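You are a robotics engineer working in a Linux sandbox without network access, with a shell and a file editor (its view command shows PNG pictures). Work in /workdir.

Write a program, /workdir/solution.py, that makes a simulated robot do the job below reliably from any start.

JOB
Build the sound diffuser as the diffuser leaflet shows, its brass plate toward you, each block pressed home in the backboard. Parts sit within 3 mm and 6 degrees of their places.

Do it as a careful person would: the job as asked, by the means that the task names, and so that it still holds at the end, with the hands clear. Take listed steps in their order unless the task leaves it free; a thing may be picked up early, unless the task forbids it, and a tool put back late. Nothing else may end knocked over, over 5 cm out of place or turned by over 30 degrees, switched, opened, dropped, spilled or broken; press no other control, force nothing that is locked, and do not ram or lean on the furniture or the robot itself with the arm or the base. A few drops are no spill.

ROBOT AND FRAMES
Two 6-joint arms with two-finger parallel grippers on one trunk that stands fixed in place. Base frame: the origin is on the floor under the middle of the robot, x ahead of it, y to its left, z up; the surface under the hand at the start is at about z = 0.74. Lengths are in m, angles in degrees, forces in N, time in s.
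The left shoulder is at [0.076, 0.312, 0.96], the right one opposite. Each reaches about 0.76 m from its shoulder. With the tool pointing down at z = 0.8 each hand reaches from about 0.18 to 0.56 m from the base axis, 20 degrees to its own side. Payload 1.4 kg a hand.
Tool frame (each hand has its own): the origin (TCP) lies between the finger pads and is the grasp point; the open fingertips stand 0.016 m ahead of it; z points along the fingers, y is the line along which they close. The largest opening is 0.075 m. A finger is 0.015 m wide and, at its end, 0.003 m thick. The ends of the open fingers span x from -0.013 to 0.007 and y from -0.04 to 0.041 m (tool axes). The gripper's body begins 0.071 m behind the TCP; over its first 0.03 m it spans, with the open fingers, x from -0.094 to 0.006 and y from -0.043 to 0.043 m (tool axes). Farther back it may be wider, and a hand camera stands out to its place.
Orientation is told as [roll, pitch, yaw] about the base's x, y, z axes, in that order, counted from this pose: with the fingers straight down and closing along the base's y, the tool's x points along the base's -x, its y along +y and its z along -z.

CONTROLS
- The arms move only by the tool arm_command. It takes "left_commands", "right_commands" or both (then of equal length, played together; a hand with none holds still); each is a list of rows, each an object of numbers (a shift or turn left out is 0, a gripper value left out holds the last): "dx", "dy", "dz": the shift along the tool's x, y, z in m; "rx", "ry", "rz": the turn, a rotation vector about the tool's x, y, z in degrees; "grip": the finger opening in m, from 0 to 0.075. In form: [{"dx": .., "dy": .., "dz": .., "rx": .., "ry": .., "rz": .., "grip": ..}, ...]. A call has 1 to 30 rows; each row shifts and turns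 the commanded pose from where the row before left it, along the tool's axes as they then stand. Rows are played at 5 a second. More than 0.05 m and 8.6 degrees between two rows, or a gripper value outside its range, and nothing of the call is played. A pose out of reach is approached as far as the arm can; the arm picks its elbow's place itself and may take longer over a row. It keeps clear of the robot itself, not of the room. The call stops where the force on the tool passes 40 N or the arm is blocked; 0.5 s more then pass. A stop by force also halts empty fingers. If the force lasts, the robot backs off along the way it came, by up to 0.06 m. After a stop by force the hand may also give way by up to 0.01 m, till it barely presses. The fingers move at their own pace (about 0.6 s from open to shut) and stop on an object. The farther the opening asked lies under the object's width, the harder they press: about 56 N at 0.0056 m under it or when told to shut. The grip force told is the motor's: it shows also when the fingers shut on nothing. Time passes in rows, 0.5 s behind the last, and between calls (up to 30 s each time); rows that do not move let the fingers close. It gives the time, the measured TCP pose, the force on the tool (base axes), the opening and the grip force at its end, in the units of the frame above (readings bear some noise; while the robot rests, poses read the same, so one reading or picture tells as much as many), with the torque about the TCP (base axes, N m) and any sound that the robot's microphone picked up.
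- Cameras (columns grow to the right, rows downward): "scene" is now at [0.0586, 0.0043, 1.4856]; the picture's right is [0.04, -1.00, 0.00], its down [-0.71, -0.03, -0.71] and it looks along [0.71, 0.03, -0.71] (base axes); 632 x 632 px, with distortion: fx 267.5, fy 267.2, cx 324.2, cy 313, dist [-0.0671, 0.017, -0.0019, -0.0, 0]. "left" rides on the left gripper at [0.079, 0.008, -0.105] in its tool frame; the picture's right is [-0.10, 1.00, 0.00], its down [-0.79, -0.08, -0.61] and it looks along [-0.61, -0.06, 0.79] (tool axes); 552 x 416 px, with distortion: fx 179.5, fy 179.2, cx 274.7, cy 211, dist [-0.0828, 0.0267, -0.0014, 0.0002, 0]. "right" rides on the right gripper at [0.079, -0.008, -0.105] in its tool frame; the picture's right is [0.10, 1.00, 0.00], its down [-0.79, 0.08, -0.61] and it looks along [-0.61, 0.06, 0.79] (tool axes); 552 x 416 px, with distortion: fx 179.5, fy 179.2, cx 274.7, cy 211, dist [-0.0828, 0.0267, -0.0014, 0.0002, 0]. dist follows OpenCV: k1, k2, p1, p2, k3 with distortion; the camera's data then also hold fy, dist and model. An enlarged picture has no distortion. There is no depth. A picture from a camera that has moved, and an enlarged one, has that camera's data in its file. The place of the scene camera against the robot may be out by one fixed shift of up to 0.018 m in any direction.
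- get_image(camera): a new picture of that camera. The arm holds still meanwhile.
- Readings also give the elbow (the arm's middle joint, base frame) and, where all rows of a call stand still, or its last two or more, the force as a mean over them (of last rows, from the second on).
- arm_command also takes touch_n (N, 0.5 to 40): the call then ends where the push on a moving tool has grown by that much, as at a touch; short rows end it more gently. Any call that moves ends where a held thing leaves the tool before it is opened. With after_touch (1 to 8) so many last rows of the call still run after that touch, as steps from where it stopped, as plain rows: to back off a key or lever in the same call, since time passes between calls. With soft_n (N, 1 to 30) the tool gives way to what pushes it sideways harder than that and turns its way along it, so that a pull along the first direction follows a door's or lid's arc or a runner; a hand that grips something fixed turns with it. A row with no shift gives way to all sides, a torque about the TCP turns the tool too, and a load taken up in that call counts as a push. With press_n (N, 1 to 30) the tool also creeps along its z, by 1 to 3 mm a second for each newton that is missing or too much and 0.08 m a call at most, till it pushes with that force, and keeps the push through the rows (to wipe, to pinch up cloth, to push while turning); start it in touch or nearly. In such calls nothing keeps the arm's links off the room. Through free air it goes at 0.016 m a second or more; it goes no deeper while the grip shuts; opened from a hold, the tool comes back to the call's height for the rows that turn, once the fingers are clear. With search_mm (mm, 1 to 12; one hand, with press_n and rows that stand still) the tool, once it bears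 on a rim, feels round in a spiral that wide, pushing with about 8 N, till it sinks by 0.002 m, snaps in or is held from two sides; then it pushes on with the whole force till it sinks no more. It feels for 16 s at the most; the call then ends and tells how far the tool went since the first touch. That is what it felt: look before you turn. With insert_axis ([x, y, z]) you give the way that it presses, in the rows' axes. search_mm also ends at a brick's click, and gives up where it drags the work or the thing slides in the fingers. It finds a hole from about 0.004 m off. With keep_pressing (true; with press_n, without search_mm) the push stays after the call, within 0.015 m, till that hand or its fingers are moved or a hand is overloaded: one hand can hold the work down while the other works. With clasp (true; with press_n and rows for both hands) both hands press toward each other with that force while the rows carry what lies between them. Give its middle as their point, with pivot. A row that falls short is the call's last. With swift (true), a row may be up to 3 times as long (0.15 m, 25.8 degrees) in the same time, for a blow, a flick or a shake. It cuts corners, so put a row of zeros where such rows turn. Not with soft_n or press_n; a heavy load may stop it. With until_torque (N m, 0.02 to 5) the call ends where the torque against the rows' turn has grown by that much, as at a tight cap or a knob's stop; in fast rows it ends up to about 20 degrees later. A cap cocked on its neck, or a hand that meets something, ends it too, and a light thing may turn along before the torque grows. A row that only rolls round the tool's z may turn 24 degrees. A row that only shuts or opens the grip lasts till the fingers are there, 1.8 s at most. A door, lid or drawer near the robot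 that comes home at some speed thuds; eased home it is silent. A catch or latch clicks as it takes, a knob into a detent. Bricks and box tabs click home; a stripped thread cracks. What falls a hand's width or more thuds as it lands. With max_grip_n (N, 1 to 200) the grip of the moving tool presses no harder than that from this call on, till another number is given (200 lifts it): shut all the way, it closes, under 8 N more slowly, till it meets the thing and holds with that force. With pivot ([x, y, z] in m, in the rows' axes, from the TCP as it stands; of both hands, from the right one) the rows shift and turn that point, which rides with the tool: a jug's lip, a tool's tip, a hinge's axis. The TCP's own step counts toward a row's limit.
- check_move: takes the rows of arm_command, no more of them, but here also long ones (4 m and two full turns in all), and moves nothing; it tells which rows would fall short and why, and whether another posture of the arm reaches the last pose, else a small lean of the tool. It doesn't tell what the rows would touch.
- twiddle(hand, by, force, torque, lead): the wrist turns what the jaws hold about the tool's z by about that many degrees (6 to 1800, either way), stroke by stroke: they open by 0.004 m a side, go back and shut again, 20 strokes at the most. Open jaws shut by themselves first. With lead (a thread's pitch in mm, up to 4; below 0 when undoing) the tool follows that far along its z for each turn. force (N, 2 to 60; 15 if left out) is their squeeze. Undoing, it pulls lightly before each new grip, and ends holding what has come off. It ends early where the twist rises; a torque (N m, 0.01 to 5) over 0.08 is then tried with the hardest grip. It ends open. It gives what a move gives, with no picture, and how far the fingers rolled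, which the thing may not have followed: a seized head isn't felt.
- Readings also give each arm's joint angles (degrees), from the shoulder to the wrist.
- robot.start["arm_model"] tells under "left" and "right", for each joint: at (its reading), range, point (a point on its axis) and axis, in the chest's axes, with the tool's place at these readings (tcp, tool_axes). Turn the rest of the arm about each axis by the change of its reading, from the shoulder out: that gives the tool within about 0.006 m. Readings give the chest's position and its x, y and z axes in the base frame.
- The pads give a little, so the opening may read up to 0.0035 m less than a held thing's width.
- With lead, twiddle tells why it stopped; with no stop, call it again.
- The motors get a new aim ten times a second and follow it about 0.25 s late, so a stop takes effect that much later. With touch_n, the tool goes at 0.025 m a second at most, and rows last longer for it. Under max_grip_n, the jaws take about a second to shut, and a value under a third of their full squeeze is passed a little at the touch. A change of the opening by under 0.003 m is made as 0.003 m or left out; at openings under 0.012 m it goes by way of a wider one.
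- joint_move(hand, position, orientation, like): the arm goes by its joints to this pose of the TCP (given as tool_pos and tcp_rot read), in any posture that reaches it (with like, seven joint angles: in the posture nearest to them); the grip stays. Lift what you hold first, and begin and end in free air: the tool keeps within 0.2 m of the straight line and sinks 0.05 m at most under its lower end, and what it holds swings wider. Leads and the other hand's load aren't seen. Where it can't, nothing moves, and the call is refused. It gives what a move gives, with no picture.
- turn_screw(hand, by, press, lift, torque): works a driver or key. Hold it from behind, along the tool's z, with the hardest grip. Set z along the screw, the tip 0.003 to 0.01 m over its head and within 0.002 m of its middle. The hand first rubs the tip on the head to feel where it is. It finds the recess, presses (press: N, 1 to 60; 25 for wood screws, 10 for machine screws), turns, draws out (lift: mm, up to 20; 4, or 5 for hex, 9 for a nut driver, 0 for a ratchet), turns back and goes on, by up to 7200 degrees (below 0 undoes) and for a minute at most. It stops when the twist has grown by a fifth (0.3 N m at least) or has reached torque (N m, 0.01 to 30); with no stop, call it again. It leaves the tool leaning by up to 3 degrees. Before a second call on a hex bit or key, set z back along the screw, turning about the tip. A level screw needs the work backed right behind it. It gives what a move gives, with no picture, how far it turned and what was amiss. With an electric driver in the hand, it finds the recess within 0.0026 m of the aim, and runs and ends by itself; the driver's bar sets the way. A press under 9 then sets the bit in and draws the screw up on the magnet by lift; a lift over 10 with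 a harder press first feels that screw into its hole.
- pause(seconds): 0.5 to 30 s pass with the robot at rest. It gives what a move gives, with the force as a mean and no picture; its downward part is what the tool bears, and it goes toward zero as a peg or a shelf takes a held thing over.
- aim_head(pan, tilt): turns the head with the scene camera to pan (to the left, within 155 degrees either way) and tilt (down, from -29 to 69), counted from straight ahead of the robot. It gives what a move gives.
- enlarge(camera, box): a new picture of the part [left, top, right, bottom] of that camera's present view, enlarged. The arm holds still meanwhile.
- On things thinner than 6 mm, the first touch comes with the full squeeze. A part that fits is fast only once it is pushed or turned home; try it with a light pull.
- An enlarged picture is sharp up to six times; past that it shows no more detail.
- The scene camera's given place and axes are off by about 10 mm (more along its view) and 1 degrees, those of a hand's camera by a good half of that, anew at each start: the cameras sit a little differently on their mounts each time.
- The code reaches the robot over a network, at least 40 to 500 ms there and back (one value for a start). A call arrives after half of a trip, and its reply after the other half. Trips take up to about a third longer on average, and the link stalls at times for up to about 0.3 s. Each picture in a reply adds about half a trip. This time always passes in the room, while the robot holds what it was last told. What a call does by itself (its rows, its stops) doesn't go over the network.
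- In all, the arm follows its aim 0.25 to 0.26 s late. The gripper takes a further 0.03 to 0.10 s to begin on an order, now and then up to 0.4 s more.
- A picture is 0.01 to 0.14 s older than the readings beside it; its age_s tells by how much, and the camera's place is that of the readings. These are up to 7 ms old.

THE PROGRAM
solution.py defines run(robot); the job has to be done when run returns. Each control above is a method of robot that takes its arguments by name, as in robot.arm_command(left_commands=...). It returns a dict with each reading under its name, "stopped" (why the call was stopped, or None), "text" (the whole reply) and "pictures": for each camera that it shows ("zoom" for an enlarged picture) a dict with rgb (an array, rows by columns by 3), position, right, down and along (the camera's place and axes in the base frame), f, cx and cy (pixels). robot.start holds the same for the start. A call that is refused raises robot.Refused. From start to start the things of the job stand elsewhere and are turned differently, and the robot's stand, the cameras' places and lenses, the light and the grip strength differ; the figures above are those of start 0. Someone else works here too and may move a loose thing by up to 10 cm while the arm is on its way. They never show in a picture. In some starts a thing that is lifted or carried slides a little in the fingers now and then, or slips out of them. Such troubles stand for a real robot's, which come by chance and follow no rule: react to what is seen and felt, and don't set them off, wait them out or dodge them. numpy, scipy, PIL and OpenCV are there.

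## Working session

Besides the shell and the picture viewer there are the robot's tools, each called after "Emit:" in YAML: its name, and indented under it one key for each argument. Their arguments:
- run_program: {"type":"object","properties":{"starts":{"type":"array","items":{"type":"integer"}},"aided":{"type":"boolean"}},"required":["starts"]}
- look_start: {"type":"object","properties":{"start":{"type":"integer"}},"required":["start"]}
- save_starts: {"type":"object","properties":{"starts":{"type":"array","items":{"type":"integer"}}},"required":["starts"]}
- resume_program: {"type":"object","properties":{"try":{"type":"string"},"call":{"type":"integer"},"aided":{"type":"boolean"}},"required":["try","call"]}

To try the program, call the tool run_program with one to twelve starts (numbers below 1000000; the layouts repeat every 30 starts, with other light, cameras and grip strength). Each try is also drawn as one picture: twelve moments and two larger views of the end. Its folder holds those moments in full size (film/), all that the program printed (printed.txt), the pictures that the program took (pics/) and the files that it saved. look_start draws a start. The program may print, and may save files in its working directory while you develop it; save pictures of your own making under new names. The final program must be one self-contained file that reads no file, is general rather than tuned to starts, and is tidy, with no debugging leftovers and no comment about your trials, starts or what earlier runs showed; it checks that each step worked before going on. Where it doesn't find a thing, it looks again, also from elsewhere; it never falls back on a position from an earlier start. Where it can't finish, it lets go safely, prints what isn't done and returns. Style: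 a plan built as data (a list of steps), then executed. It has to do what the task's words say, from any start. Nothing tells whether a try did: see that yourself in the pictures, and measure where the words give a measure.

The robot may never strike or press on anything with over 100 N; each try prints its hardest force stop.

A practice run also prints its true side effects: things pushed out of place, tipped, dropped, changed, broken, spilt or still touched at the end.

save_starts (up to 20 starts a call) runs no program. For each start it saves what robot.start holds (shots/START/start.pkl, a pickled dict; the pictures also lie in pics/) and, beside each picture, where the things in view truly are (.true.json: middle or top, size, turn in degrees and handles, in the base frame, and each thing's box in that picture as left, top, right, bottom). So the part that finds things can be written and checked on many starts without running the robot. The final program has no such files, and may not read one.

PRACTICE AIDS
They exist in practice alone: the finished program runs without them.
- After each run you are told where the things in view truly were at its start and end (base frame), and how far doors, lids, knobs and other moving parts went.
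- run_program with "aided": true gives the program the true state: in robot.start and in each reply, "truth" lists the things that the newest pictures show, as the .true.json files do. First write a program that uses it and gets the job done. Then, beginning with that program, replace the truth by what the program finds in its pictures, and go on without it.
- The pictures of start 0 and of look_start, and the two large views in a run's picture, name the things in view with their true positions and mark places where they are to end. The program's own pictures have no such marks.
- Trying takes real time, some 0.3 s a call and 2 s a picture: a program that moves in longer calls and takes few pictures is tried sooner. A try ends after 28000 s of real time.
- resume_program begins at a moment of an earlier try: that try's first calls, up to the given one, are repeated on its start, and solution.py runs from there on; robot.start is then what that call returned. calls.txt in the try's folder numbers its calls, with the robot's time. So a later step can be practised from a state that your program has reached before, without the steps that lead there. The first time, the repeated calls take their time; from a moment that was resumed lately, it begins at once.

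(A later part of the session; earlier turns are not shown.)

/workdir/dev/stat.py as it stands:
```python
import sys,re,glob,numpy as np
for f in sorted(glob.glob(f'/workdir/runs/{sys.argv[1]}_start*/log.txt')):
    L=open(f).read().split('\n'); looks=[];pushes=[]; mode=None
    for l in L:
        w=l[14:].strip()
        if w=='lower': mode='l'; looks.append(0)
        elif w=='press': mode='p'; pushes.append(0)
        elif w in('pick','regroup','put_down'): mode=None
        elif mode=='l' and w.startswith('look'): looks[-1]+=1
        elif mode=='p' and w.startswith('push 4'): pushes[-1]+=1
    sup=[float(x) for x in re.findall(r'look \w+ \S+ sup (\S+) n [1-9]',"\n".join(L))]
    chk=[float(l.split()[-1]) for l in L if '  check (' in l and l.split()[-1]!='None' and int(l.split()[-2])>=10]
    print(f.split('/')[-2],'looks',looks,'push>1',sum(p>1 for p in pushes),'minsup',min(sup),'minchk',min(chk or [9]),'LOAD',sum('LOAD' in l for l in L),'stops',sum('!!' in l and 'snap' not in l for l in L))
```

Emit:
run_program:
  starts: [108,118,119,120,121,122,123,124,125,126,127,128]

```text
start 108: the program ran to its end; ended at 562 s after 379 calls; force stops 0; side effects: none; picture: runs/044_start108/film.png
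truly, at the start (base frame, m): short block middle [0.45, 0.22, 0.768], turned -93.0 degrees; tall block middle [0.61, -0.29, 0.793], turned -93.0 degrees; medium block middle [0.53, -0.215, 0.781], turned -91.0 degrees; tall block middle [0.51, 0.295, 0.793], turned -90.0 degrees; short block middle [0.45, -0.215, 0.768], turned -89.0 degrees; medium block middle [0.45, 0.145, 0.781], turned -83.0 degrees; extra tall block middle [0.53, 0.22, 0.806], turned -86.0 degrees; short block middle [0.53, 0.145, 0.768], turned -88.0 degrees; extra tall block middle [0.51, -0.365, 0.806], turned -83.0 degrees; tall block middle [0.45, -0.29, 0.793], turned -94.0 degrees; short block middle [0.61, 0.145, 0.768], turned -95.0 degrees; extra tall block middle [0.61, 0.22, 0.806], turned -88.0 degrees; medium block middle [0.61, -0.215, 0.781], turned -96.0 degrees; tall block middle [0.53, -0.29, 0.793], turned -97.0 degrees; diffuser backboard middle [0.52, -0.035, 0.761], turned -90.0 degrees; diffuser tray middle [0.56, -0.035, 0.751], turned -90.0 degrees
truly, at the end (base frame, m): short block middle [0.518, -0.076, 0.779], turned -89.0 degrees; tall block middle [0.475, 0.008, 0.804], turned -90.0 degrees; medium block middle [0.475, -0.034, 0.791], turned -90.0 degrees; tall block middle [0.559, 0.05, 0.804], turned -89.0 degrees; short block middle [0.476, -0.118, 0.779], turned -89.0 degrees; medium block middle [0.517, 0.05, 0.791], turned -90.0 degrees; extra tall block middle [0.517, 0.008, 0.816], turned -89.0 degrees; short block middle [0.559, 0.008, 0.779], turned -90.0 degrees; extra tall block middle [0.518, -0.118, 0.816], turned -90.0 degrees; tall block middle [0.56, -0.118, 0.804], turned -90.0 degrees; short block middle [0.475, 0.05, 0.779], turned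 -90.0 degrees; extra tall block middle [0.559, -0.034, 0.816], turned -89.0 degrees; medium block middle [0.56, -0.076, 0.791], turned -89.0 degrees; tall block middle [0.476, -0.076, 0.804], turned -90.0 degrees; reel deck stop button middle [0.216, 0.625, 0.894], slid to -0.0 (shut 0.0, open 0.002); reel deck play button middle [0.174, 0.625, 0.894], slid to -0.0 (shut 0.0, open 0.002)
truly, parts that move: reel deck play button slides from 0 (shut) to 2 (open) mm: -0 at the start, -0 to -0 on the way, -0 at the end; reel deck wind button slides from 0 (shut) to 2 (open) mm: -0 at the start, -0 to -0 on the way, -0 at the end; reel deck zero button slides from 0 (shut) to 2 (open) mm: -0 at the start, -0 to -0 on the way, -0 at the end; reel deck stop button slides from 0 (shut) to 2 (open) mm: -0 at the start, -0 to -0 on the way, -0 at the end
Seat the tall block of row 1, column 1: the tall block has slipped out of the left hand
The diffuser is built.

start 118: the program ran to its end; ended at 673 s after 419 calls; force stops 0; side effects: none; picture: runs/044_start118/film.png
truly, at the start (base frame, m): short block middle [0.45, 0.22, 0.768], turned -93.0 degrees; tall block middle [0.61, -0.29, 0.793], turned -93.0 degrees; medium block middle [0.53, -0.215, 0.781], turned -91.0 degrees; tall block middle [0.51, 0.295, 0.793], turned -90.0 degrees; short block middle [0.45, -0.215, 0.768], turned -89.0 degrees; medium block middle [0.45, 0.145, 0.781], turned -83.0 degrees; extra tall block middle [0.53, 0.22, 0.806], turned -86.0 degrees; short block middle [0.53, 0.145, 0.768], turned -88.0 degrees; extra tall block middle [0.51, -0.365, 0.806], turned -83.0 degrees; tall block middle [0.45, -0.29, 0.793], turned -94.0 degrees; short block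 middle [0.61, 0.145, 0.768], turned -95.0 degrees; extra tall block middle [0.61, 0.22, 0.806], turned -88.0 degrees; medium block middle [0.61, -0.215, 0.781], turned -96.0 degrees; tall block middle [0.53, -0.29, 0.793], turned -97.0 degrees; reel deck zero button middle [0.258, 0.625, 0.894], slid to -0.0 (shut 0.0, open 0.002); reel deck stop button middle [0.216, 0.625, 0.894], slid to -0.0 (shut 0.0, open 0.002)
truly, at the end (base frame, m): short block middle [0.475, 0.049, 0.779], turned -90.0 degrees; tall block middle [0.559, -0.119, 0.804], turned -90.0 degrees; medium block middle [0.475, -0.035, 0.791], turned -90.0 degrees; tall block middle [0.559, 0.049, 0.804], turned -90.0 degrees; short block middle [0.475, -0.119, 0.779], turned -90.0 degrees; medium block middle [0.517, 0.049, 0.791], turned -90.0 degrees; extra tall block middle [0.517, 0.007, 0.816], turned -90.0 degrees; extra tall block middle [0.517, -0.119, 0.816], turned -90.0 degrees; tall block middle [0.475, 0.007, 0.804], turned -90.0 degrees; short block middle [0.517, -0.077, 0.779], turned -90.0 degrees; extra tall block middle [0.559, -0.035, 0.816], turned -89.0 degrees; medium block middle [0.559, -0.077, 0.791], turned -90.0 degrees; tall block middle [0.475, -0.077, 0.804], turned -90.0 degrees; reel deck zero button middle [0.258, 0.625, 0.894], slid to -0.0 (shut 0.0, open 0.002); reel deck stop button middle [0.216, 0.625, 0.894], slid to -0.0 (shut 0.0, open 0.002); reel deck play button middle [0.174, 0.625, 0.894], slid to -0.0 (shut 0.0, open 0.002)
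truly, parts that move: reel deck zero button slides from 0 (shut) to 2 (open) mm: -0 at the start, -0 to -0 on the way, -0 at the end; reel deck stop button slides from 0 (shut) to 2 (open) mm: -0 at the start, -0 to -0 on the way, -0 at the end; reel deck play button slides from 0 (shut) to 2 (open) mm: -0 at the start, -0 to -0 on the way, -0 at the end
Seat the short block of row 3, column 5: the short block is not where it was
The diffuser is built.

start 119: the program ran to its end; ended at 547 s after 386 calls; force stops 0; side effects: none; picture: runs/044_start119/film.png
truly, at the start (base frame, m): short block middle [0.45, 0.22, 0.768], turned -93.0 degrees; tall block middle [0.61, -0.29, 0.793], turned -93.0 degrees; medium block middle [0.53, -0.215, 0.781], turned -91.0 degrees; tall block middle [0.51, 0.295, 0.793], turned -90.0 degrees; short block middle [0.45, -0.215, 0.768], turned -89.0 degrees; medium block middle [0.45, 0.145, 0.781], turned -83.0 degrees; extra tall block middle [0.53, 0.22, 0.806], turned -86.0 degrees; short block middle [0.53, 0.145, 0.768], turned -88.0 degrees; extra tall block middle [0.51, -0.365, 0.806], turned -83.0 degrees; tall block middle [0.45, -0.29, 0.793], turned -94.0 degrees; short block middle [0.61, 0.145, 0.768], turned -95.0 degrees; extra tall block middle [0.61, 0.22, 0.806], turned -88.0 degrees; medium block middle [0.61, -0.215, 0.781], turned -96.0 degrees; tall block middle [0.53, -0.29, 0.793], turned -97.0 degrees; reel deck zero button middle [0.258, 0.625, 0.894], slid to -0.0 (shut 0.0, open 0.002); reel deck stop button middle [0.216, 0.625, 0.894], slid to -0.0 (shut 0.0, open 0.002)
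truly, at the end (base frame, m): short block middle [0.477, 0.049, 0.779], turned -90.0 degrees; tall block middle [0.561, -0.119, 0.804], turned -90.0 degrees; medium block middle [0.477, -0.035, 0.791], turned -90.0 degrees; tall block middle [0.561, 0.049, 0.804], turned -90.0 degrees; short block middle [0.477, -0.119, 0.779], turned -90.0 degrees; medium block middle [0.519, 0.049, 0.791], turned -90.0 degrees; extra tall block middle [0.561, -0.035, 0.816], turned -90.0 degrees; short block middle [0.519, -0.077, 0.779], turned -89.0 degrees; extra tall block middle [0.519, -0.119, 0.816], turned -90.0 degrees; tall block middle [0.477, 0.007, 0.804], turned -91.0 degrees; extra tall block middle [0.519, 0.007, 0.816], turned -90.0 degrees; medium block middle [0.561, -0.077, 0.791], turned -90.0 degrees; tall block middle [0.477, -0.077, 0.804], turned -91.0 degrees; reel deck zero button middle [0.258, 0.625, 0.894], slid to -0.0 (shut 0.0, open 0.002); reel deck stop button middle [0.216, 0.625, 0.894], slid to -0.0 (shut 0.0, open 0.002); reel deck play button middle [0.174, 0.625, 0.894], slid to -0.0 (shut 0.0, open 0.002)
truly, parts that move: reel deck zero button slides from 0 (shut) to 2 (open) mm: -0 at the start, -0 to -0 on the way, -0 at the end; reel deck stop button slides from 0 (shut) to 2 (open) mm: -0 at the start, -0 to -0 on the way, -0 at the end; reel deck play button slides from 0 (shut) to 2 (open) mm: -0 at the start, -0 to -0 on the way, -0 at the end
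The diffuser is built.

start 120: the program ran to its end; ended at 688 s after 424 calls; force stops 0; side effects: none; picture: runs/044_start120/film.png
truly, at the start (base frame, m): short block middle [0.45, 0.22, 0.768], turned -93.0 degrees; tall block middle [0.61, -0.29, 0.793], turned -93.0 degrees; medium block middle [0.53, -0.215, 0.781], turned -91.0 degrees; tall block middle [0.51, 0.295, 0.793], turned -90.0 degrees; short block middle [0.45, -0.215, 0.768], turned -89.0 degrees; medium block middle [0.45, 0.145, 0.781], turned -83.0 degrees; extra tall block middle [0.53, 0.22, 0.806], turned -86.0 degrees; short block middle [0.53, 0.145, 0.768], turned -88.0 degrees; extra tall block middle [0.51, -0.365, 0.806], turned -83.0 degrees; tall block middle [0.45, -0.29, 0.793], turned -94.0 degrees; short block middle [0.61, 0.145, 0.768], turned -95.0 degrees; extra tall block middle [0.61, 0.22, 0.806], turned -88.0 degrees; medium block middle [0.61, -0.215, 0.781], turned -96.0 degrees; tall block middle [0.53, -0.29, 0.793], turned -97.0 degrees; reel deck zero button middle [0.258, 0.625, 0.894], slid to -0.0 (shut 0.0, open 0.002); reel deck stop button middle [0.216, 0.625, 0.894], slid to -0.0 (shut 0.0, open 0.002)
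truly, at the end (base frame, m): short block middle [0.477, 0.049, 0.779], turned -89.0 degrees; tall block middle [0.562, -0.119, 0.804], turned -90.0 degrees; medium block middle [0.477, -0.035, 0.791], turned -90.0 degrees; tall block middle [0.561, 0.049, 0.804], turned -90.0 degrees; short block middle [0.478, -0.119, 0.779], turned -90.0 degrees; medium block middle [0.519, 0.049, 0.791], turned -90.0 degrees; extra tall block middle [0.561, -0.035, 0.816], turned -90.0 degrees; short block middle [0.52, -0.077, 0.779], turned -89.0 degrees; extra tall block middle [0.52, -0.119, 0.816], turned -90.0 degrees; tall block middle [0.477, 0.007, 0.804], turned -90.0 degrees; extra tall block middle [0.519, 0.007, 0.816], turned -89.0 degrees; medium block middle [0.562, -0.077, 0.791], turned -90.0 degrees; tall block middle [0.478, -0.077, 0.804], turned -90.0 degrees; reel deck zero button middle [0.258, 0.625, 0.894], slid to -0.0 (shut 0.0, open 0.002); reel deck stop button middle [0.216, 0.625, 0.894], slid to -0.0 (shut 0.0, open 0.002); reel deck play button middle [0.174, 0.625, 0.894], slid to -0.0 (shut 0.0, open 0.002)
truly, parts that move: reel deck zero button slides from 0 (shut) to 2 (open) mm: -0 at the start, -0 to -0 on the way, -0 at the end; reel deck stop button slides from 0 (shut) to 2 (open) mm: -0 at the start, -0 to -0 on the way, -0 at the end; reel deck play button slides from 0 (shut) to 2 (open) mm: -0 at the start, -0 to -0 on the way, -0 at the end
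Seat the tall block of row 1, column 5: the tall block has slipped out of the right hand
Seat the extra tall block of row 1, column 3: the extra tall block has slipped out of the left hand
The diffuser is built.

start 121: the program ran to its end; ended at 743 s after 450 calls; force stops 0; side effects: none; picture: runs/044_start121/film.png
truly, at the start (base frame, m): short block middle [0.45, 0.22, 0.768], turned -93.0 degrees; tall block middle [0.61, -0.29, 0.793], turned -93.0 degrees; medium block middle [0.53, -0.215, 0.781], turned -91.0 degrees; tall block middle [0.51, 0.295, 0.793], turned -90.0 degrees; short block middle [0.45, -0.215, 0.768], turned -89.0 degrees; medium block middle [0.45, 0.145, 0.781], turned -83.0 degrees; extra tall block middle [0.53, 0.22, 0.806], turned -86.0 degrees; short block middle [0.53, 0.145, 0.768], turned -88.0 degrees; extra tall block middle [0.51, -0.365, 0.806], turned -83.0 degrees; tall block middle [0.45, -0.29, 0.793], turned -94.0 degrees; short block middle [0.61, 0.145, 0.768], turned -95.0 degrees; extra tall block middle [0.61, 0.22, 0.806], turned -88.0 degrees; medium block middle [0.61, -0.215, 0.781], turned -96.0 degrees; tall block middle [0.53, -0.29, 0.793], turned -97.0 degrees; reel deck zero button middle [0.258, 0.625, 0.894], slid to -0.0 (shut 0.0, open 0.002); reel deck stop button middle [0.216, 0.625, 0.894], slid to -0.0 (shut 0.0, open 0.002)
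truly, at the end (base frame, m): short block middle [0.476, 0.05, 0.779], turned -90.0 degrees; tall block middle [0.476, 0.008, 0.804], turned -90.0 degrees; medium block middle [0.476, -0.034, 0.791], turned -90.0 degrees; tall block middle [0.56, 0.05, 0.804], turned -89.0 degrees; short block middle [0.476, -0.118, 0.779], turned -90.0 degrees; medium block middle [0.518, 0.05, 0.791], turned -90.0 degrees; extra tall block middle [0.56, -0.034, 0.816], turned -89.0 degrees; short block middle [0.518, -0.076, 0.779], turned -89.0 degrees; extra tall block middle [0.518, -0.118, 0.816], turned -90.0 degrees; tall block middle [0.56, -0.118, 0.804], turned -90.0 degrees; extra tall block middle [0.518, 0.008, 0.816], turned -89.0 degrees; medium block middle [0.56, -0.076, 0.791], turned -90.0 degrees; tall block middle [0.476, -0.076, 0.804], turned -90.0 degrees; reel deck zero button middle [0.258, 0.625, 0.894], slid to -0.0 (shut 0.0, open 0.002); reel deck stop button middle [0.216, 0.625, 0.894], slid to -0.0 (shut 0.0, open 0.002); reel deck play button middle [0.174, 0.625, 0.894], slid to -0.0 (shut 0.0, open 0.002)
truly, parts that move: reel deck zero button slides from 0 (shut) to 2 (open) mm: -0 at the start, -0 to -0 on the way, -0 at the end; reel deck stop button slides from 0 (shut) to 2 (open) mm: -0 at the start, -0 to -0 on the way, -0 at the end; reel deck play button slides from 0 (shut) to 2 (open) mm: -0 at the start, -0 to -0 on the way, -0 at the end
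Seat the medium block of row 3, column 3: the medium block is not where it was
Seat the tall block of row 1, column 1: the tall block has slipped out of the left hand
The diffuser is built.

start 122: the program ran to its end; ended at 608 s after 382 calls; force stops 0; side effects: none; picture: runs/044_start122/film.png
truly, at the start (base frame, m): short block middle [0.45, 0.22, 0.768], turned -93.0 degrees; tall block middle [0.61, -0.29, 0.793], turned -93.0 degrees; medium block middle [0.53, -0.215, 0.781], turned -91.0 degrees; tall block middle [0.51, 0.295, 0.793], turned -90.0 degrees; short block middle [0.45, -0.215, 0.768], turned -89.0 degrees; medium block middle [0.45, 0.145, 0.781], turned -83.0 degrees; extra tall block middle [0.53, 0.22, 0.806], turned -86.0 degrees; short block middle [0.53, 0.145, 0.768], turned -88.0 degrees; extra tall block middle [0.51, -0.365, 0.806], turned -83.0 degrees; tall block middle [0.45, -0.29, 0.793], turned -94.0 degrees; short block middle [0.61, 0.145, 0.768], turned -95.0 degrees; extra tall block middle [0.61, 0.22, 0.806], turned -88.0 degrees; medium block middle [0.61, -0.215, 0.781], turned -96.0 degrees; tall block middle [0.53, -0.29, 0.793], turned -97.0 degrees; reel deck zero button middle [0.258, 0.625, 0.894], slid to -0.0 (shut 0.0, open 0.002); reel deck stop button middle [0.216, 0.625, 0.894], slid to -0.0 (shut 0.0, open 0.002)
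truly, at the end (base frame, m): short block middle [0.518, -0.077, 0.779], turned -89.0 degrees; tall block middle [0.476, -0.077, 0.804], turned -90.0 degrees; medium block middle [0.476, -0.035, 0.791], turned -91.0 degrees; tall block middle [0.56, 0.049, 0.804], turned -90.0 degrees; short block middle [0.476, -0.119, 0.779], turned -90.0 degrees; medium block middle [0.518, 0.049, 0.791], turned -90.0 degrees; extra tall block middle [0.56, -0.035, 0.816], turned -90.0 degrees; short block middle [0.476, 0.049, 0.779], turned -89.0 degrees; extra tall block middle [0.518, -0.119, 0.816], turned -90.0 degrees; tall block middle [0.476, 0.007, 0.804], turned -90.0 degrees; extra tall block middle [0.518, 0.007, 0.816], turned -89.0 degrees; medium block middle [0.56, -0.077, 0.791], turned -90.0 degrees; tall block middle [0.56, -0.119, 0.804], turned -90.0 degrees; reel deck zero button middle [0.258, 0.625, 0.894], slid to -0.0 (shut 0.0, open 0.002); reel deck stop button middle [0.216, 0.625, 0.894], slid to -0.0 (shut 0.0, open 0.002); reel deck play button middle [0.174, 0.625, 0.894], slid to -0.0 (shut 0.0, open 0.002)
truly, parts that move: reel deck zero button slides from 0 (shut) to 2 (open) mm: -0 at the start, -0 to -0 on the way, -0 at the end; reel deck stop button slides from 0 (shut) to 2 (open) mm: -0 at the start, -0 to -0 on the way, -0 at the end; reel deck play button slides from 0 (shut) to 2 (open) mm: -0 at the start, -0 to -0 on the way, -0 at the end
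The diffuser is built.

start 123: the program ran to its end; ended at 575 s after 367 calls; force stops 0; side effects: none; picture: runs/044_start123/film.png
truly, at the start (base frame, m): short block middle [0.45, 0.22, 0.768], turned -93.0 degrees; tall block middle [0.61, -0.29, 0.793], turned -93.0 degrees; medium block middle [0.53, -0.215, 0.781], turned -91.0 degrees; tall block middle [0.51, 0.295, 0.793], turned -90.0 degrees; short block middle [0.45, -0.215, 0.768], turned -89.0 degrees; medium block middle [0.45, 0.145, 0.781], turned -83.0 degrees; extra tall block middle [0.53, 0.22, 0.806], turned -86.0 degrees; short block middle [0.53, 0.145, 0.768], turned -88.0 degrees; extra tall block middle [0.51, -0.365, 0.806], turned -83.0 degrees; tall block middle [0.45, -0.29, 0.793], turned -94.0 degrees; short block middle [0.61, 0.145, 0.768], turned -95.0 degrees; extra tall block middle [0.61, 0.22, 0.806], turned -88.0 degrees; medium block middle [0.61, -0.215, 0.781], turned -96.0 degrees; tall block middle [0.53, -0.29, 0.793], turned -97.0 degrees; diffuser backboard middle [0.52, -0.035, 0.761], turned -90.0 degrees; diffuser tray middle [0.56, -0.035, 0.751], turned -90.0 degrees
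truly, at the end (base frame, m): short block middle [0.474, 0.05, 0.779], turned -90.0 degrees; tall block middle [0.474, 0.008, 0.804], turned -90.0 degrees; medium block middle [0.475, -0.034, 0.791], turned -90.0 degrees; tall block middle [0.558, 0.05, 0.804], turned -90.0 degrees; short block middle [0.475, -0.118, 0.779], turned -90.0 degrees; medium block middle [0.516, 0.05, 0.791], turned -90.0 degrees; extra tall block middle [0.559, -0.034, 0.816], turned -90.0 degrees; short block middle [0.517, -0.076, 0.779], turned -89.0 degrees; extra tall block middle [0.517, -0.118, 0.816], turned -90.0 degrees; tall block middle [0.559, -0.118, 0.804], turned -90.0 degrees; short block middle [0.558, 0.008, 0.779], turned -90.0 degrees; extra tall block middle [0.516, 0.008, 0.816], turned -89.0 degrees; medium block middle [0.559, -0.076, 0.791], turned -90.0 degrees; tall block middle [0.475, -0.076, 0.804], turned -90.0 degrees
The diffuser is built.

start 124: the program ran to its end; ended at 644 s after 437 calls; force stops 0; side effects: none; picture: runs/044_start124/film.png
truly, at the start (base frame, m): short block middle [0.45, 0.22, 0.768], turned -93.0 degrees; tall block middle [0.61, -0.29, 0.793], turned -93.0 degrees; medium block middle [0.53, -0.215, 0.781], turned -91.0 degrees; tall block middle [0.51, 0.295, 0.793], turned -90.0 degrees; short block middle [0.45, -0.215, 0.768], turned -89.0 degrees; medium block middle [0.45, 0.145, 0.781], turned -83.0 degrees; extra tall block middle [0.53, 0.22, 0.806], turned -86.0 degrees; short block middle [0.53, 0.145, 0.768], turned -88.0 degrees; extra tall block middle [0.51, -0.365, 0.806], turned -83.0 degrees; tall block middle [0.45, -0.29, 0.793], turned -94.0 degrees; short block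 middle [0.61, 0.145, 0.768], turned -95.0 degrees; extra tall block middle [0.61, 0.22, 0.806], turned -88.0 degrees; medium block middle [0.61, -0.215, 0.781], turned -96.0 degrees; tall block middle [0.53, -0.29, 0.793], turned -97.0 degrees; reel deck zero button middle [0.258, 0.625, 0.894], slid to -0.0 (shut 0.0, open 0.002); reel deck stop button middle [0.216, 0.625, 0.894], slid to -0.0 (shut 0.0, open 0.002)
truly, at the end (base frame, m): short block middle [0.52, -0.077, 0.779], turned -89.0 degrees; tall block middle [0.477, 0.007, 0.804], turned -90.0 degrees; medium block middle [0.477, -0.035, 0.791], turned -90.0 degrees; tall block middle [0.561, 0.049, 0.804], turned -90.0 degrees; short block middle [0.478, -0.119, 0.779], turned -90.0 degrees; medium block middle [0.519, 0.049, 0.791], turned -89.0 degrees; extra tall block middle [0.561, -0.035, 0.816], turned -90.0 degrees; extra tall block middle [0.52, -0.119, 0.816], turned -90.0 degrees; tall block middle [0.562, -0.119, 0.804], turned -90.0 degrees; short block middle [0.477, 0.049, 0.779], turned -89.0 degrees; extra tall block middle [0.519, 0.007, 0.816], turned -89.0 degrees; medium block middle [0.562, -0.077, 0.791], turned -90.0 degrees; tall block middle [0.478, -0.077, 0.804], turned -90.0 degrees; reel deck zero button middle [0.258, 0.625, 0.894], slid to -0.0 (shut 0.0, open 0.002); reel deck stop button middle [0.216, 0.625, 0.894], slid to -0.0 (shut 0.0, open 0.002); reel deck play button middle [0.174, 0.625, 0.894], slid to -0.0 (shut 0.0, open 0.002)
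truly, parts that move: reel deck zero button slides from 0 (shut) to 2 (open) mm: -0 at the start, -0 to -0 on the way, -0 at the end; reel deck stop button slides from 0 (shut) to 2 (open) mm: -0 at the start, -0 to -0 on the way, -0 at the end; reel deck play button slides from 0 (shut) to 2 (open) mm: -0 at the start, -0 to -0 on the way, -0 at the end
Seat the short block of row 3, column 5: the block had slid too far in the fingers and was put down
Seat the tall block of row 1, column 5: the tall block has slipped out of the right hand
Seat the extra tall block of row 2, column 5: the extra tall block has slipped out of the right hand
The diffuser is built.

start 125: the program ran to its end; ended at 593 s after 379 calls; force stops 0; side effects: none; picture: runs/044_start125/film.png
truly, at the start (base frame, m): short block middle [0.45, 0.22, 0.768], turned -93.0 degrees; tall block middle [0.61, -0.29, 0.793], turned -93.0 degrees; medium block middle [0.53, -0.215, 0.781], turned -91.0 degrees; tall block middle [0.51, 0.295, 0.793], turned -90.0 degrees; short block middle [0.45, -0.215, 0.768], turned -89.0 degrees; medium block middle [0.45, 0.145, 0.781], turned -83.0 degrees; extra tall block middle [0.53, 0.22, 0.806], turned -86.0 degrees; short block middle [0.53, 0.145, 0.768], turned -88.0 degrees; extra tall block middle [0.51, -0.365, 0.806], turned -83.0 degrees; tall block middle [0.45, -0.29, 0.793], turned -94.0 degrees; short block middle [0.61, 0.145, 0.768], turned -95.0 degrees; extra tall block middle [0.61, 0.22, 0.806], turned -88.0 degrees; medium block middle [0.61, -0.215, 0.781], turned -96.0 degrees; tall block middle [0.53, -0.29, 0.793], turned -97.0 degrees; reel deck zero button middle [0.258, 0.625, 0.894],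 slid to -0.0 (shut 0.0, open 0.002); reel deck stop button middle [0.216, 0.625, 0.894], slid to -0.0 (shut 0.0, open 0.002)
truly, at the end (base frame, m): short block middle [0.517, -0.077, 0.779], turned -89.0 degrees; tall block middle [0.559, -0.118, 0.804], turned -90.0 degrees; medium block middle [0.475, -0.035, 0.791], turned -90.0 degrees; tall block middle [0.559, 0.05, 0.804], turned -90.0 degrees; short block middle [0.475, -0.119, 0.779], turned -90.0 degrees; medium block middle [0.517, 0.049, 0.791], turned -90.0 degrees; extra tall block middle [0.517, 0.007, 0.816], turned -89.0 degrees; short block middle [0.475, 0.049, 0.779], turned -90.0 degrees; extra tall block middle [0.517, -0.119, 0.816], turned -90.0 degrees; tall block middle [0.475, 0.007, 0.804], turned -90.0 degrees; extra tall block middle [0.559, -0.034, 0.816], turned -89.0 degrees; medium block middle [0.559, -0.076, 0.791], turned -90.0 degrees; tall block middle [0.475, -0.077, 0.804], turned -90.0 degrees; reel deck zero button middle [0.258, 0.625, 0.894], slid to -0.0 (shut 0.0, open 0.002); reel deck stop button middle [0.216, 0.625, 0.894], slid to -0.0 (shut 0.0, open 0.002); reel deck play button middle [0.174, 0.625, 0.894], slid to -0.0 (shut 0.0, open 0.002)
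truly, parts that move: reel deck zero button slides from 0 (shut) to 2 (open) mm: -0 at the start, -0 to -0 on the way, -0 at the end; reel deck stop button slides from 0 (shut) to 2 (open) mm: -0 at the start, -0 to -0 on the way, -0 at the end; reel deck play button slides from 0 (shut) to 2 (open) mm: -0 at the start, -0 to -0 on the way, -0 at the end
The diffuser is built.

start 126: the program ran to its end; ended at 645 s after 369 calls; force stops 0; side effects: none; picture: runs/044_start126/film.png
truly, at the start (base frame, m): short block middle [0.45, 0.22, 0.768], turned -93.0 degrees; tall block middle [0.61, -0.29, 0.793], turned -93.0 degrees; medium block middle [0.53, -0.215, 0.781], turned -91.0 degrees; tall block middle [0.51, 0.295, 0.793], turned -90.0 degrees; short block middle [0.45, -0.215, 0.768], turned -89.0 degrees; medium block middle [0.45, 0.145, 0.781], turned -83.0 degrees; extra tall block middle [0.53, 0.22, 0.806], turned -86.0 degrees; short block middle [0.53, 0.145, 0.768], turned -88.0 degrees; extra tall block middle [0.51, -0.365, 0.806], turned -83.0 degrees; tall block middle [0.45, -0.29, 0.793], turned -94.0 degrees; short block middle [0.61, 0.145, 0.768], turned -95.0 degrees; extra tall block middle [0.61, 0.22, 0.806], turned -88.0 degrees; medium block middle [0.61, -0.215, 0.781], turned -96.0 degrees; tall block middle [0.53, -0.29, 0.793], turned -97.0 degrees; reel deck zero button middle [0.258, 0.625, 0.894], slid to -0.0 (shut 0.0, open 0.002); reel deck stop button middle [0.216, 0.625, 0.894], slid to -0.0 (shut 0.0, open 0.002)
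truly, at the end (base frame, m): short block middle [0.518, -0.076, 0.779], turned -89.0 degrees; tall block middle [0.476, -0.076, 0.804], turned -90.0 degrees; medium block middle [0.475, -0.034, 0.791], turned -90.0 degrees; tall block middle [0.558, 0.05, 0.804], turned -89.0 degrees; short block middle [0.476, -0.118, 0.779], turned -90.0 degrees; medium block middle [0.516, 0.05, 0.791], turned -89.0 degrees; extra tall block middle [0.517, 0.008, 0.816], turned -89.0 degrees; short block middle [0.474, 0.05, 0.779], turned -89.0 degrees; extra tall block middle [0.518, -0.118, 0.816], turned -89.0 degrees; tall block middle [0.56, -0.118, 0.804], turned -90.0 degrees; extra tall block middle [0.559, -0.034, 0.816], turned -89.0 degrees; medium block middle [0.56, -0.076, 0.791], turned -89.0 degrees; tall block middle [0.475, 0.008, 0.804], turned -90.0 degrees; reel deck zero button middle [0.258, 0.625, 0.894], slid to -0.0 (shut 0.0, open 0.002); reel deck stop button middle [0.216, 0.625, 0.894], slid to -0.0 (shut 0.0, open 0.002); reel deck play button middle [0.174, 0.625, 0.894], slid to -0.0 (shut 0.0, open 0.002)
truly, parts that move: reel deck zero button slides from 0 (shut) to 2 (open) mm: -0 at the start, -0 to -0 on the way, -0 at the end; reel deck stop button slides from 0 (shut) to 2 (open) mm: -0 at the start, -0 to -0 on the way, -0 at the end; reel deck play button slides from 0 (shut) to 2 (open) mm: -0 at the start, -0 to -0 on the way, -0 at the end
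Seat the extra tall block of row 1, column 3: the extra tall block has slipped out of the left hand
The diffuser is built.

start 127: the program ran to its end; ended at 530 s after 351 calls; force stops 0; side effects: none; picture: runs/044_start127/film.png
truly, at the start (base frame, m): short block middle [0.45, 0.22, 0.768], turned -93.0 degrees; tall block middle [0.61, -0.29, 0.793], turned -93.0 degrees; medium block middle [0.53, -0.215, 0.781], turned -91.0 degrees; tall block middle [0.51, 0.295, 0.793], turned -90.0 degrees; short block middle [0.45, -0.215, 0.768], turned -89.0 degrees; medium block middle [0.45, 0.145, 0.781], turned -83.0 degrees; extra tall block middle [0.53, 0.22, 0.806], turned -86.0 degrees; short block middle [0.53, 0.145, 0.768], turned -88.0 degrees; extra tall block middle [0.51, -0.365, 0.806], turned -83.0 degrees; tall block middle [0.45, -0.29, 0.793], turned -94.0 degrees; short block middle [0.61, 0.145, 0.768], turned -95.0 degrees; extra tall block middle [0.61, 0.22, 0.806], turned -88.0 degrees; medium block middle [0.61, -0.215, 0.781], turned -96.0 degrees; tall block middle [0.53, -0.29, 0.793], turned -97.0 degrees; reel deck zero button middle [0.258, 0.625, 0.894], slid to -0.0 (shut 0.0, open 0.002); reel deck stop button middle [0.216, 0.625, 0.894], slid to -0.0 (shut 0.0, open 0.002)
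truly, at the end (base frame, m): short block middle [0.52, -0.077, 0.779], turned -89.0 degrees; tall block middle [0.478, -0.077, 0.804], turned -91.0 degrees; medium block middle [0.478, -0.035, 0.791], turned -90.0 degrees; tall block middle [0.563, 0.049, 0.804], turned -90.0 degrees; short block middle [0.478, -0.119, 0.779], turned -90.0 degrees; medium block middle [0.521, 0.049, 0.791], turned -90.0 degrees; extra tall block middle [0.562, -0.035, 0.816], turned -90.0 degrees; short block middle [0.479, 0.049, 0.779], turned -90.0 degrees; extra tall block middle [0.52, -0.119, 0.816], turned -90.0 degrees; tall block middle [0.478, 0.007, 0.804], turned -90.0 degrees; extra tall block middle [0.52, 0.007, 0.816], turned -89.0 degrees; medium block middle [0.562, -0.077, 0.791], turned -90.0 degrees; tall block middle [0.562, -0.119, 0.804], turned -91.0 degrees; reel deck zero button middle [0.258, 0.625, 0.894], slid to -0.0 (shut 0.0, open 0.002); reel deck stop button middle [0.216, 0.625, 0.894], slid to -0.0 (shut 0.0, open 0.002); reel deck play button middle [0.174, 0.625, 0.894], slid to -0.0 (shut 0.0, open 0.002)
truly, parts that move: reel deck zero button slides from 0 (shut) to 2 (open) mm: -0 at the start, -0 to -0 on the way, -0 at the end; reel deck stop button slides from 0 (shut) to 2 (open) mm: -0 at the start, -0 to -0 on the way, -0 at the end; reel deck play button slides from 0 (shut) to 2 (open) mm: -0 at the start, -0 to -0 on the way, -0 at the end
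The diffuser is built.

start 128: the program ran to its end; ended at 542 s after 381 calls; force stops 0; side effects: none; picture: runs/044_start128/film.png
truly, at the start (base frame, m): short block middle [0.45, 0.22, 0.768], turned -93.0 degrees; tall block middle [0.61, -0.29, 0.793], turned -93.0 degrees; medium block middle [0.53, -0.215, 0.781], turned -91.0 degrees; tall block middle [0.51, 0.295, 0.793], turned -90.0 degrees; short block middle [0.45, -0.215, 0.768], turned -89.0 degrees; medium block middle [0.45, 0.145, 0.781], turned -83.0 degrees; extra tall block middle [0.53, 0.22, 0.806], turned -86.0 degrees; short block middle [0.53, 0.145, 0.768], turned -88.0 degrees; extra tall block middle [0.51, -0.365, 0.806], turned -83.0 degrees; tall block middle [0.45, -0.29, 0.793], turned -94.0 degrees; short block middle [0.61, 0.145, 0.768], turned -95.0 degrees; extra tall block middle [0.61, 0.22, 0.806], turned -88.0 degrees; medium block middle [0.61, -0.215, 0.781], turned -96.0 degrees; tall block middle [0.53, -0.29, 0.793], turned -97.0 degrees; diffuser backboard middle [0.52, -0.035, 0.761], turned -90.0 degrees; diffuser tray middle [0.56, -0.035, 0.751], turned -90.0 degrees
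truly, at the end (base frame, m): short block middle [0.519, -0.077, 0.779], turned -89.0 degrees; tall block middle [0.476, 0.007, 0.804], turned -90.0 degrees; medium block middle [0.476, -0.035, 0.791], turned -90.0 degrees; tall block middle [0.56, 0.05, 0.804], turned -90.0 degrees; short block middle [0.477, -0.119, 0.779], turned -90.0 degrees; medium block middle [0.518, 0.049, 0.791], turned -90.0 degrees; extra tall block middle [0.56, -0.034, 0.816], turned -89.0 degrees; short block middle [0.476, 0.049, 0.779], turned -90.0 degrees; extra tall block middle [0.519, -0.119, 0.816], turned -90.0 degrees; tall block middle [0.561, -0.118, 0.804], turned -90.0 degrees; short block middle [0.56, 0.008, 0.779], turned -90.0 degrees; extra tall block middle [0.518, 0.007, 0.816], turned -89.0 degrees; medium block middle [0.561, -0.076, 0.791], turned -90.0 degrees; tall block middle [0.477, -0.077, 0.804], turned -90.0 degrees; reel deck zero button middle [0.258, 0.625, 0.894], slid to -0.0 (shut 0.0, open 0.002)
truly, parts that move: reel deck zero button slides from 0 (shut) to 2 (open) mm: -0 at the start, -0 to -0 on the way, -0 at the end; reel deck stop button slides from 0 (shut) to 2 (open) mm: -0 at the start, -0 to -0 on the way, -0 at the end
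Seat the short block of row 2, column 4: the short block is not where it was
The diffuser is built.
```

```bash
cd /workdir; ls runs/041_start104/ runs/041_start104/film; python3 dev/stat.py 044; cd dev; python3 inn.py '../runs/044_start*' | head -24
```

```text
runs/041_start104/:
calls.txt
film
film.png
log.txt
looks.pkl
moves.pkl
pics
printed.txt
solution.py

runs/041_start104/film:
00_0s.png
01_30s.png
02_64s.png
03_91s.png
04_121s.png
05_160s.png
06_221s.png
07_279s.png
08_350s.png
09_436s.png
10_570s.png
11_673s.png
044_start108 looks [3, 3, 3, 5, 5, 6, 5, 0, 7, 7, 7, 7, 7, 11, 10] push>1 3 minsup 0.79 minchk 0.61 LOAD 2 stops 0
044_start118 looks [3, 3, 3, 5, 6, 14, 5, 7, 7, 7, 7, 8, 11, 9] push>1 0 minsup 0.8 minchk 0.63 LOAD 0 stops 0
044_start119 looks [5, 3, 5, 5, 6, 5, 6, 7, 7, 7, 8, 7, 11, 11] push>1 0 minsup 0.75 minchk 0.83 LOAD 0 stops 0
044_start120 looks [3, 3, 3, 5, 5, 5, 5, 8, 0, 7, 7, 7, 0, 8, 12, 9] push>1 0 minsup 0.78 minchk 0.79 LOAD 0 stops 2
044_start121 looks [3, 3, 3, 5, 9, 7, 5, 0, 7, 7, 7, 7, 7, 13, 9] push>1 0 minsup 0.76 minchk 0.79 LOAD 0 stops 1
044_start122 looks [4, 4, 3, 5, 5, 6, 5, 7, 7, 7, 7, 9, 13, 10] push>1 0 minsup 0.77 minchk 0.78 LOAD 0 stops 0
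044_start123 looks [4, 3, 3, 5, 5, 6, 5, 7, 7, 7, 7, 7, 12, 9] push>1 0 minsup 0.81 minchk 0.73 LOAD 0 stops 0
044_start124 looks [3, 3, 3, 1, 5, 5, 5, 5, 7, 0, 7, 7, 7, 7, 12, 0, 9] push>1 1 minsup 0.82 minchk 0.65 LOAD 1 stops 2
044_start125 looks [3, 3, 3, 5, 6, 7, 5, 7, 7, 7, 8, 8, 11, 10] push>1 0 minsup 0.81 minchk 0.51 LOAD 0 stops 0
044_start126 looks [3, 3, 3, 5, 5, 5, 5, 7, 7, 7, 6, 0, 7, 11, 10] push>1 0 minsup 0.8 minchk 0.82 LOAD 1 stops 0
044_start127 looks [3, 3, 3, 5, 5, 5, 5, 7, 7, 7, 7, 7, 10, 9] push>1 0 minsup 0.79 minchk 0.62 LOAD 0 stops 0
044_start128 looks [4, 3, 3, 5, 5, 5, 5, 7, 8, 7, 10, 7, 11, 9] push>1 0 minsup 0.77 minchk 0.73 LOAD 0 stops 0
35 1 med 0.6 p90 0.6 max 0.6
40 15 med 2.2 p90 3.9 max 5.4
45 37 med 2.9 p90 3.7 max 5.1
50 79 med 1.7 p90 3.3 max 4.9
55 124 med 1.8 p90 3.2 max 4.4
60 183 med 1.7 p90 3.0 max 5.1
65 172 med 1.6 p90 3.1 max 5.9
70 133 med 1.5 p90 2.7 max 3.3
75 60 med 1.4 p90 2.5 max 4.8
80 24 med 1.5 p90 2.1 max 2.7
85 47 med 1.1 p90 2.3 max 3.3
90 43 med 0.9 p90 2.4 max 3.4
95 15 med 1.8 p90 2.5 max 2.9
044_start120 372 left extra tall 1 62.9 [ 38.5  38.7  66.   40.  114.5  30.8] 65.6 [-0.5  2.2 -5.4] [-1.4  0.6 -1.5]
044_start108 291 left extra tall 5 89.6 [ 40.3  51.7  43.   45.5 113.9  33.1] 40.6 [-1.3  4.3 -3. ] [-2.4 -1.3 -0.7]
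044_start120 43 left short 4 109.5 [ 46.8  56.   61.2  25.9 121.2  35.4] 59.9 [ 3.3  2.3 -3.2] [-0.6 -2.   0.9]
044_start124 306 left extra tall 5 115.6 [ 40.9  49.   47.2  40.3 118.5  34.1] 45.9 [-0.6  2.6 -4.3] [ 0.5 -1.4 -0.9]
044_start108 45 left short 8 132.3 [ 45.4  58.5  51.5  37.  113.1  39.7] 50.6 [ 2.1  3.8 -2.3] [-0.7 -0.6  0.6]
044_start120 222 right tall 1 73.5 [ 22.2  42.7  75.3  31.5 100.2  17.9] 75.2 [-1.3 -0.7 -4.6] [-0.9  1.2  0.3]
044_start124 198 left tall 1 64.2 [ 30.5  47.3  65.8  33.2 105.8  29.8] 65.8 [1.5 0.2 4.4] [-0.5 -0.2  0.1]
044_start124 44 left short 8 131.8 [ 45.6  59.4  49.6  38.6 115.2  42.4] 48.6 [-1.   3.1 -3.3] [-0.3 -0.2  0.4]
044_start108 197 left tall 1 67.7 [ 30.5  45.7  69.2  31.2 104.8  27.5] 68.9 [-0.7 -2.5  3.8] [-0.7  1.9 -1.1]
044_start118 346 left extra tall 1 58.1 [ 39.8  50.3  61.   26.5 114.9  34.2] 62.0 [ 3.5  2.3 -1.2] [-0.4 -2.8 -1.3]
044_start121 43 left short 4 107.1 [ 45.2  57.3  59.7  29.  119.2  36.2] 58.1 [ 2.5  2.8 -2.2] [-1.   0.3  1.2]
```

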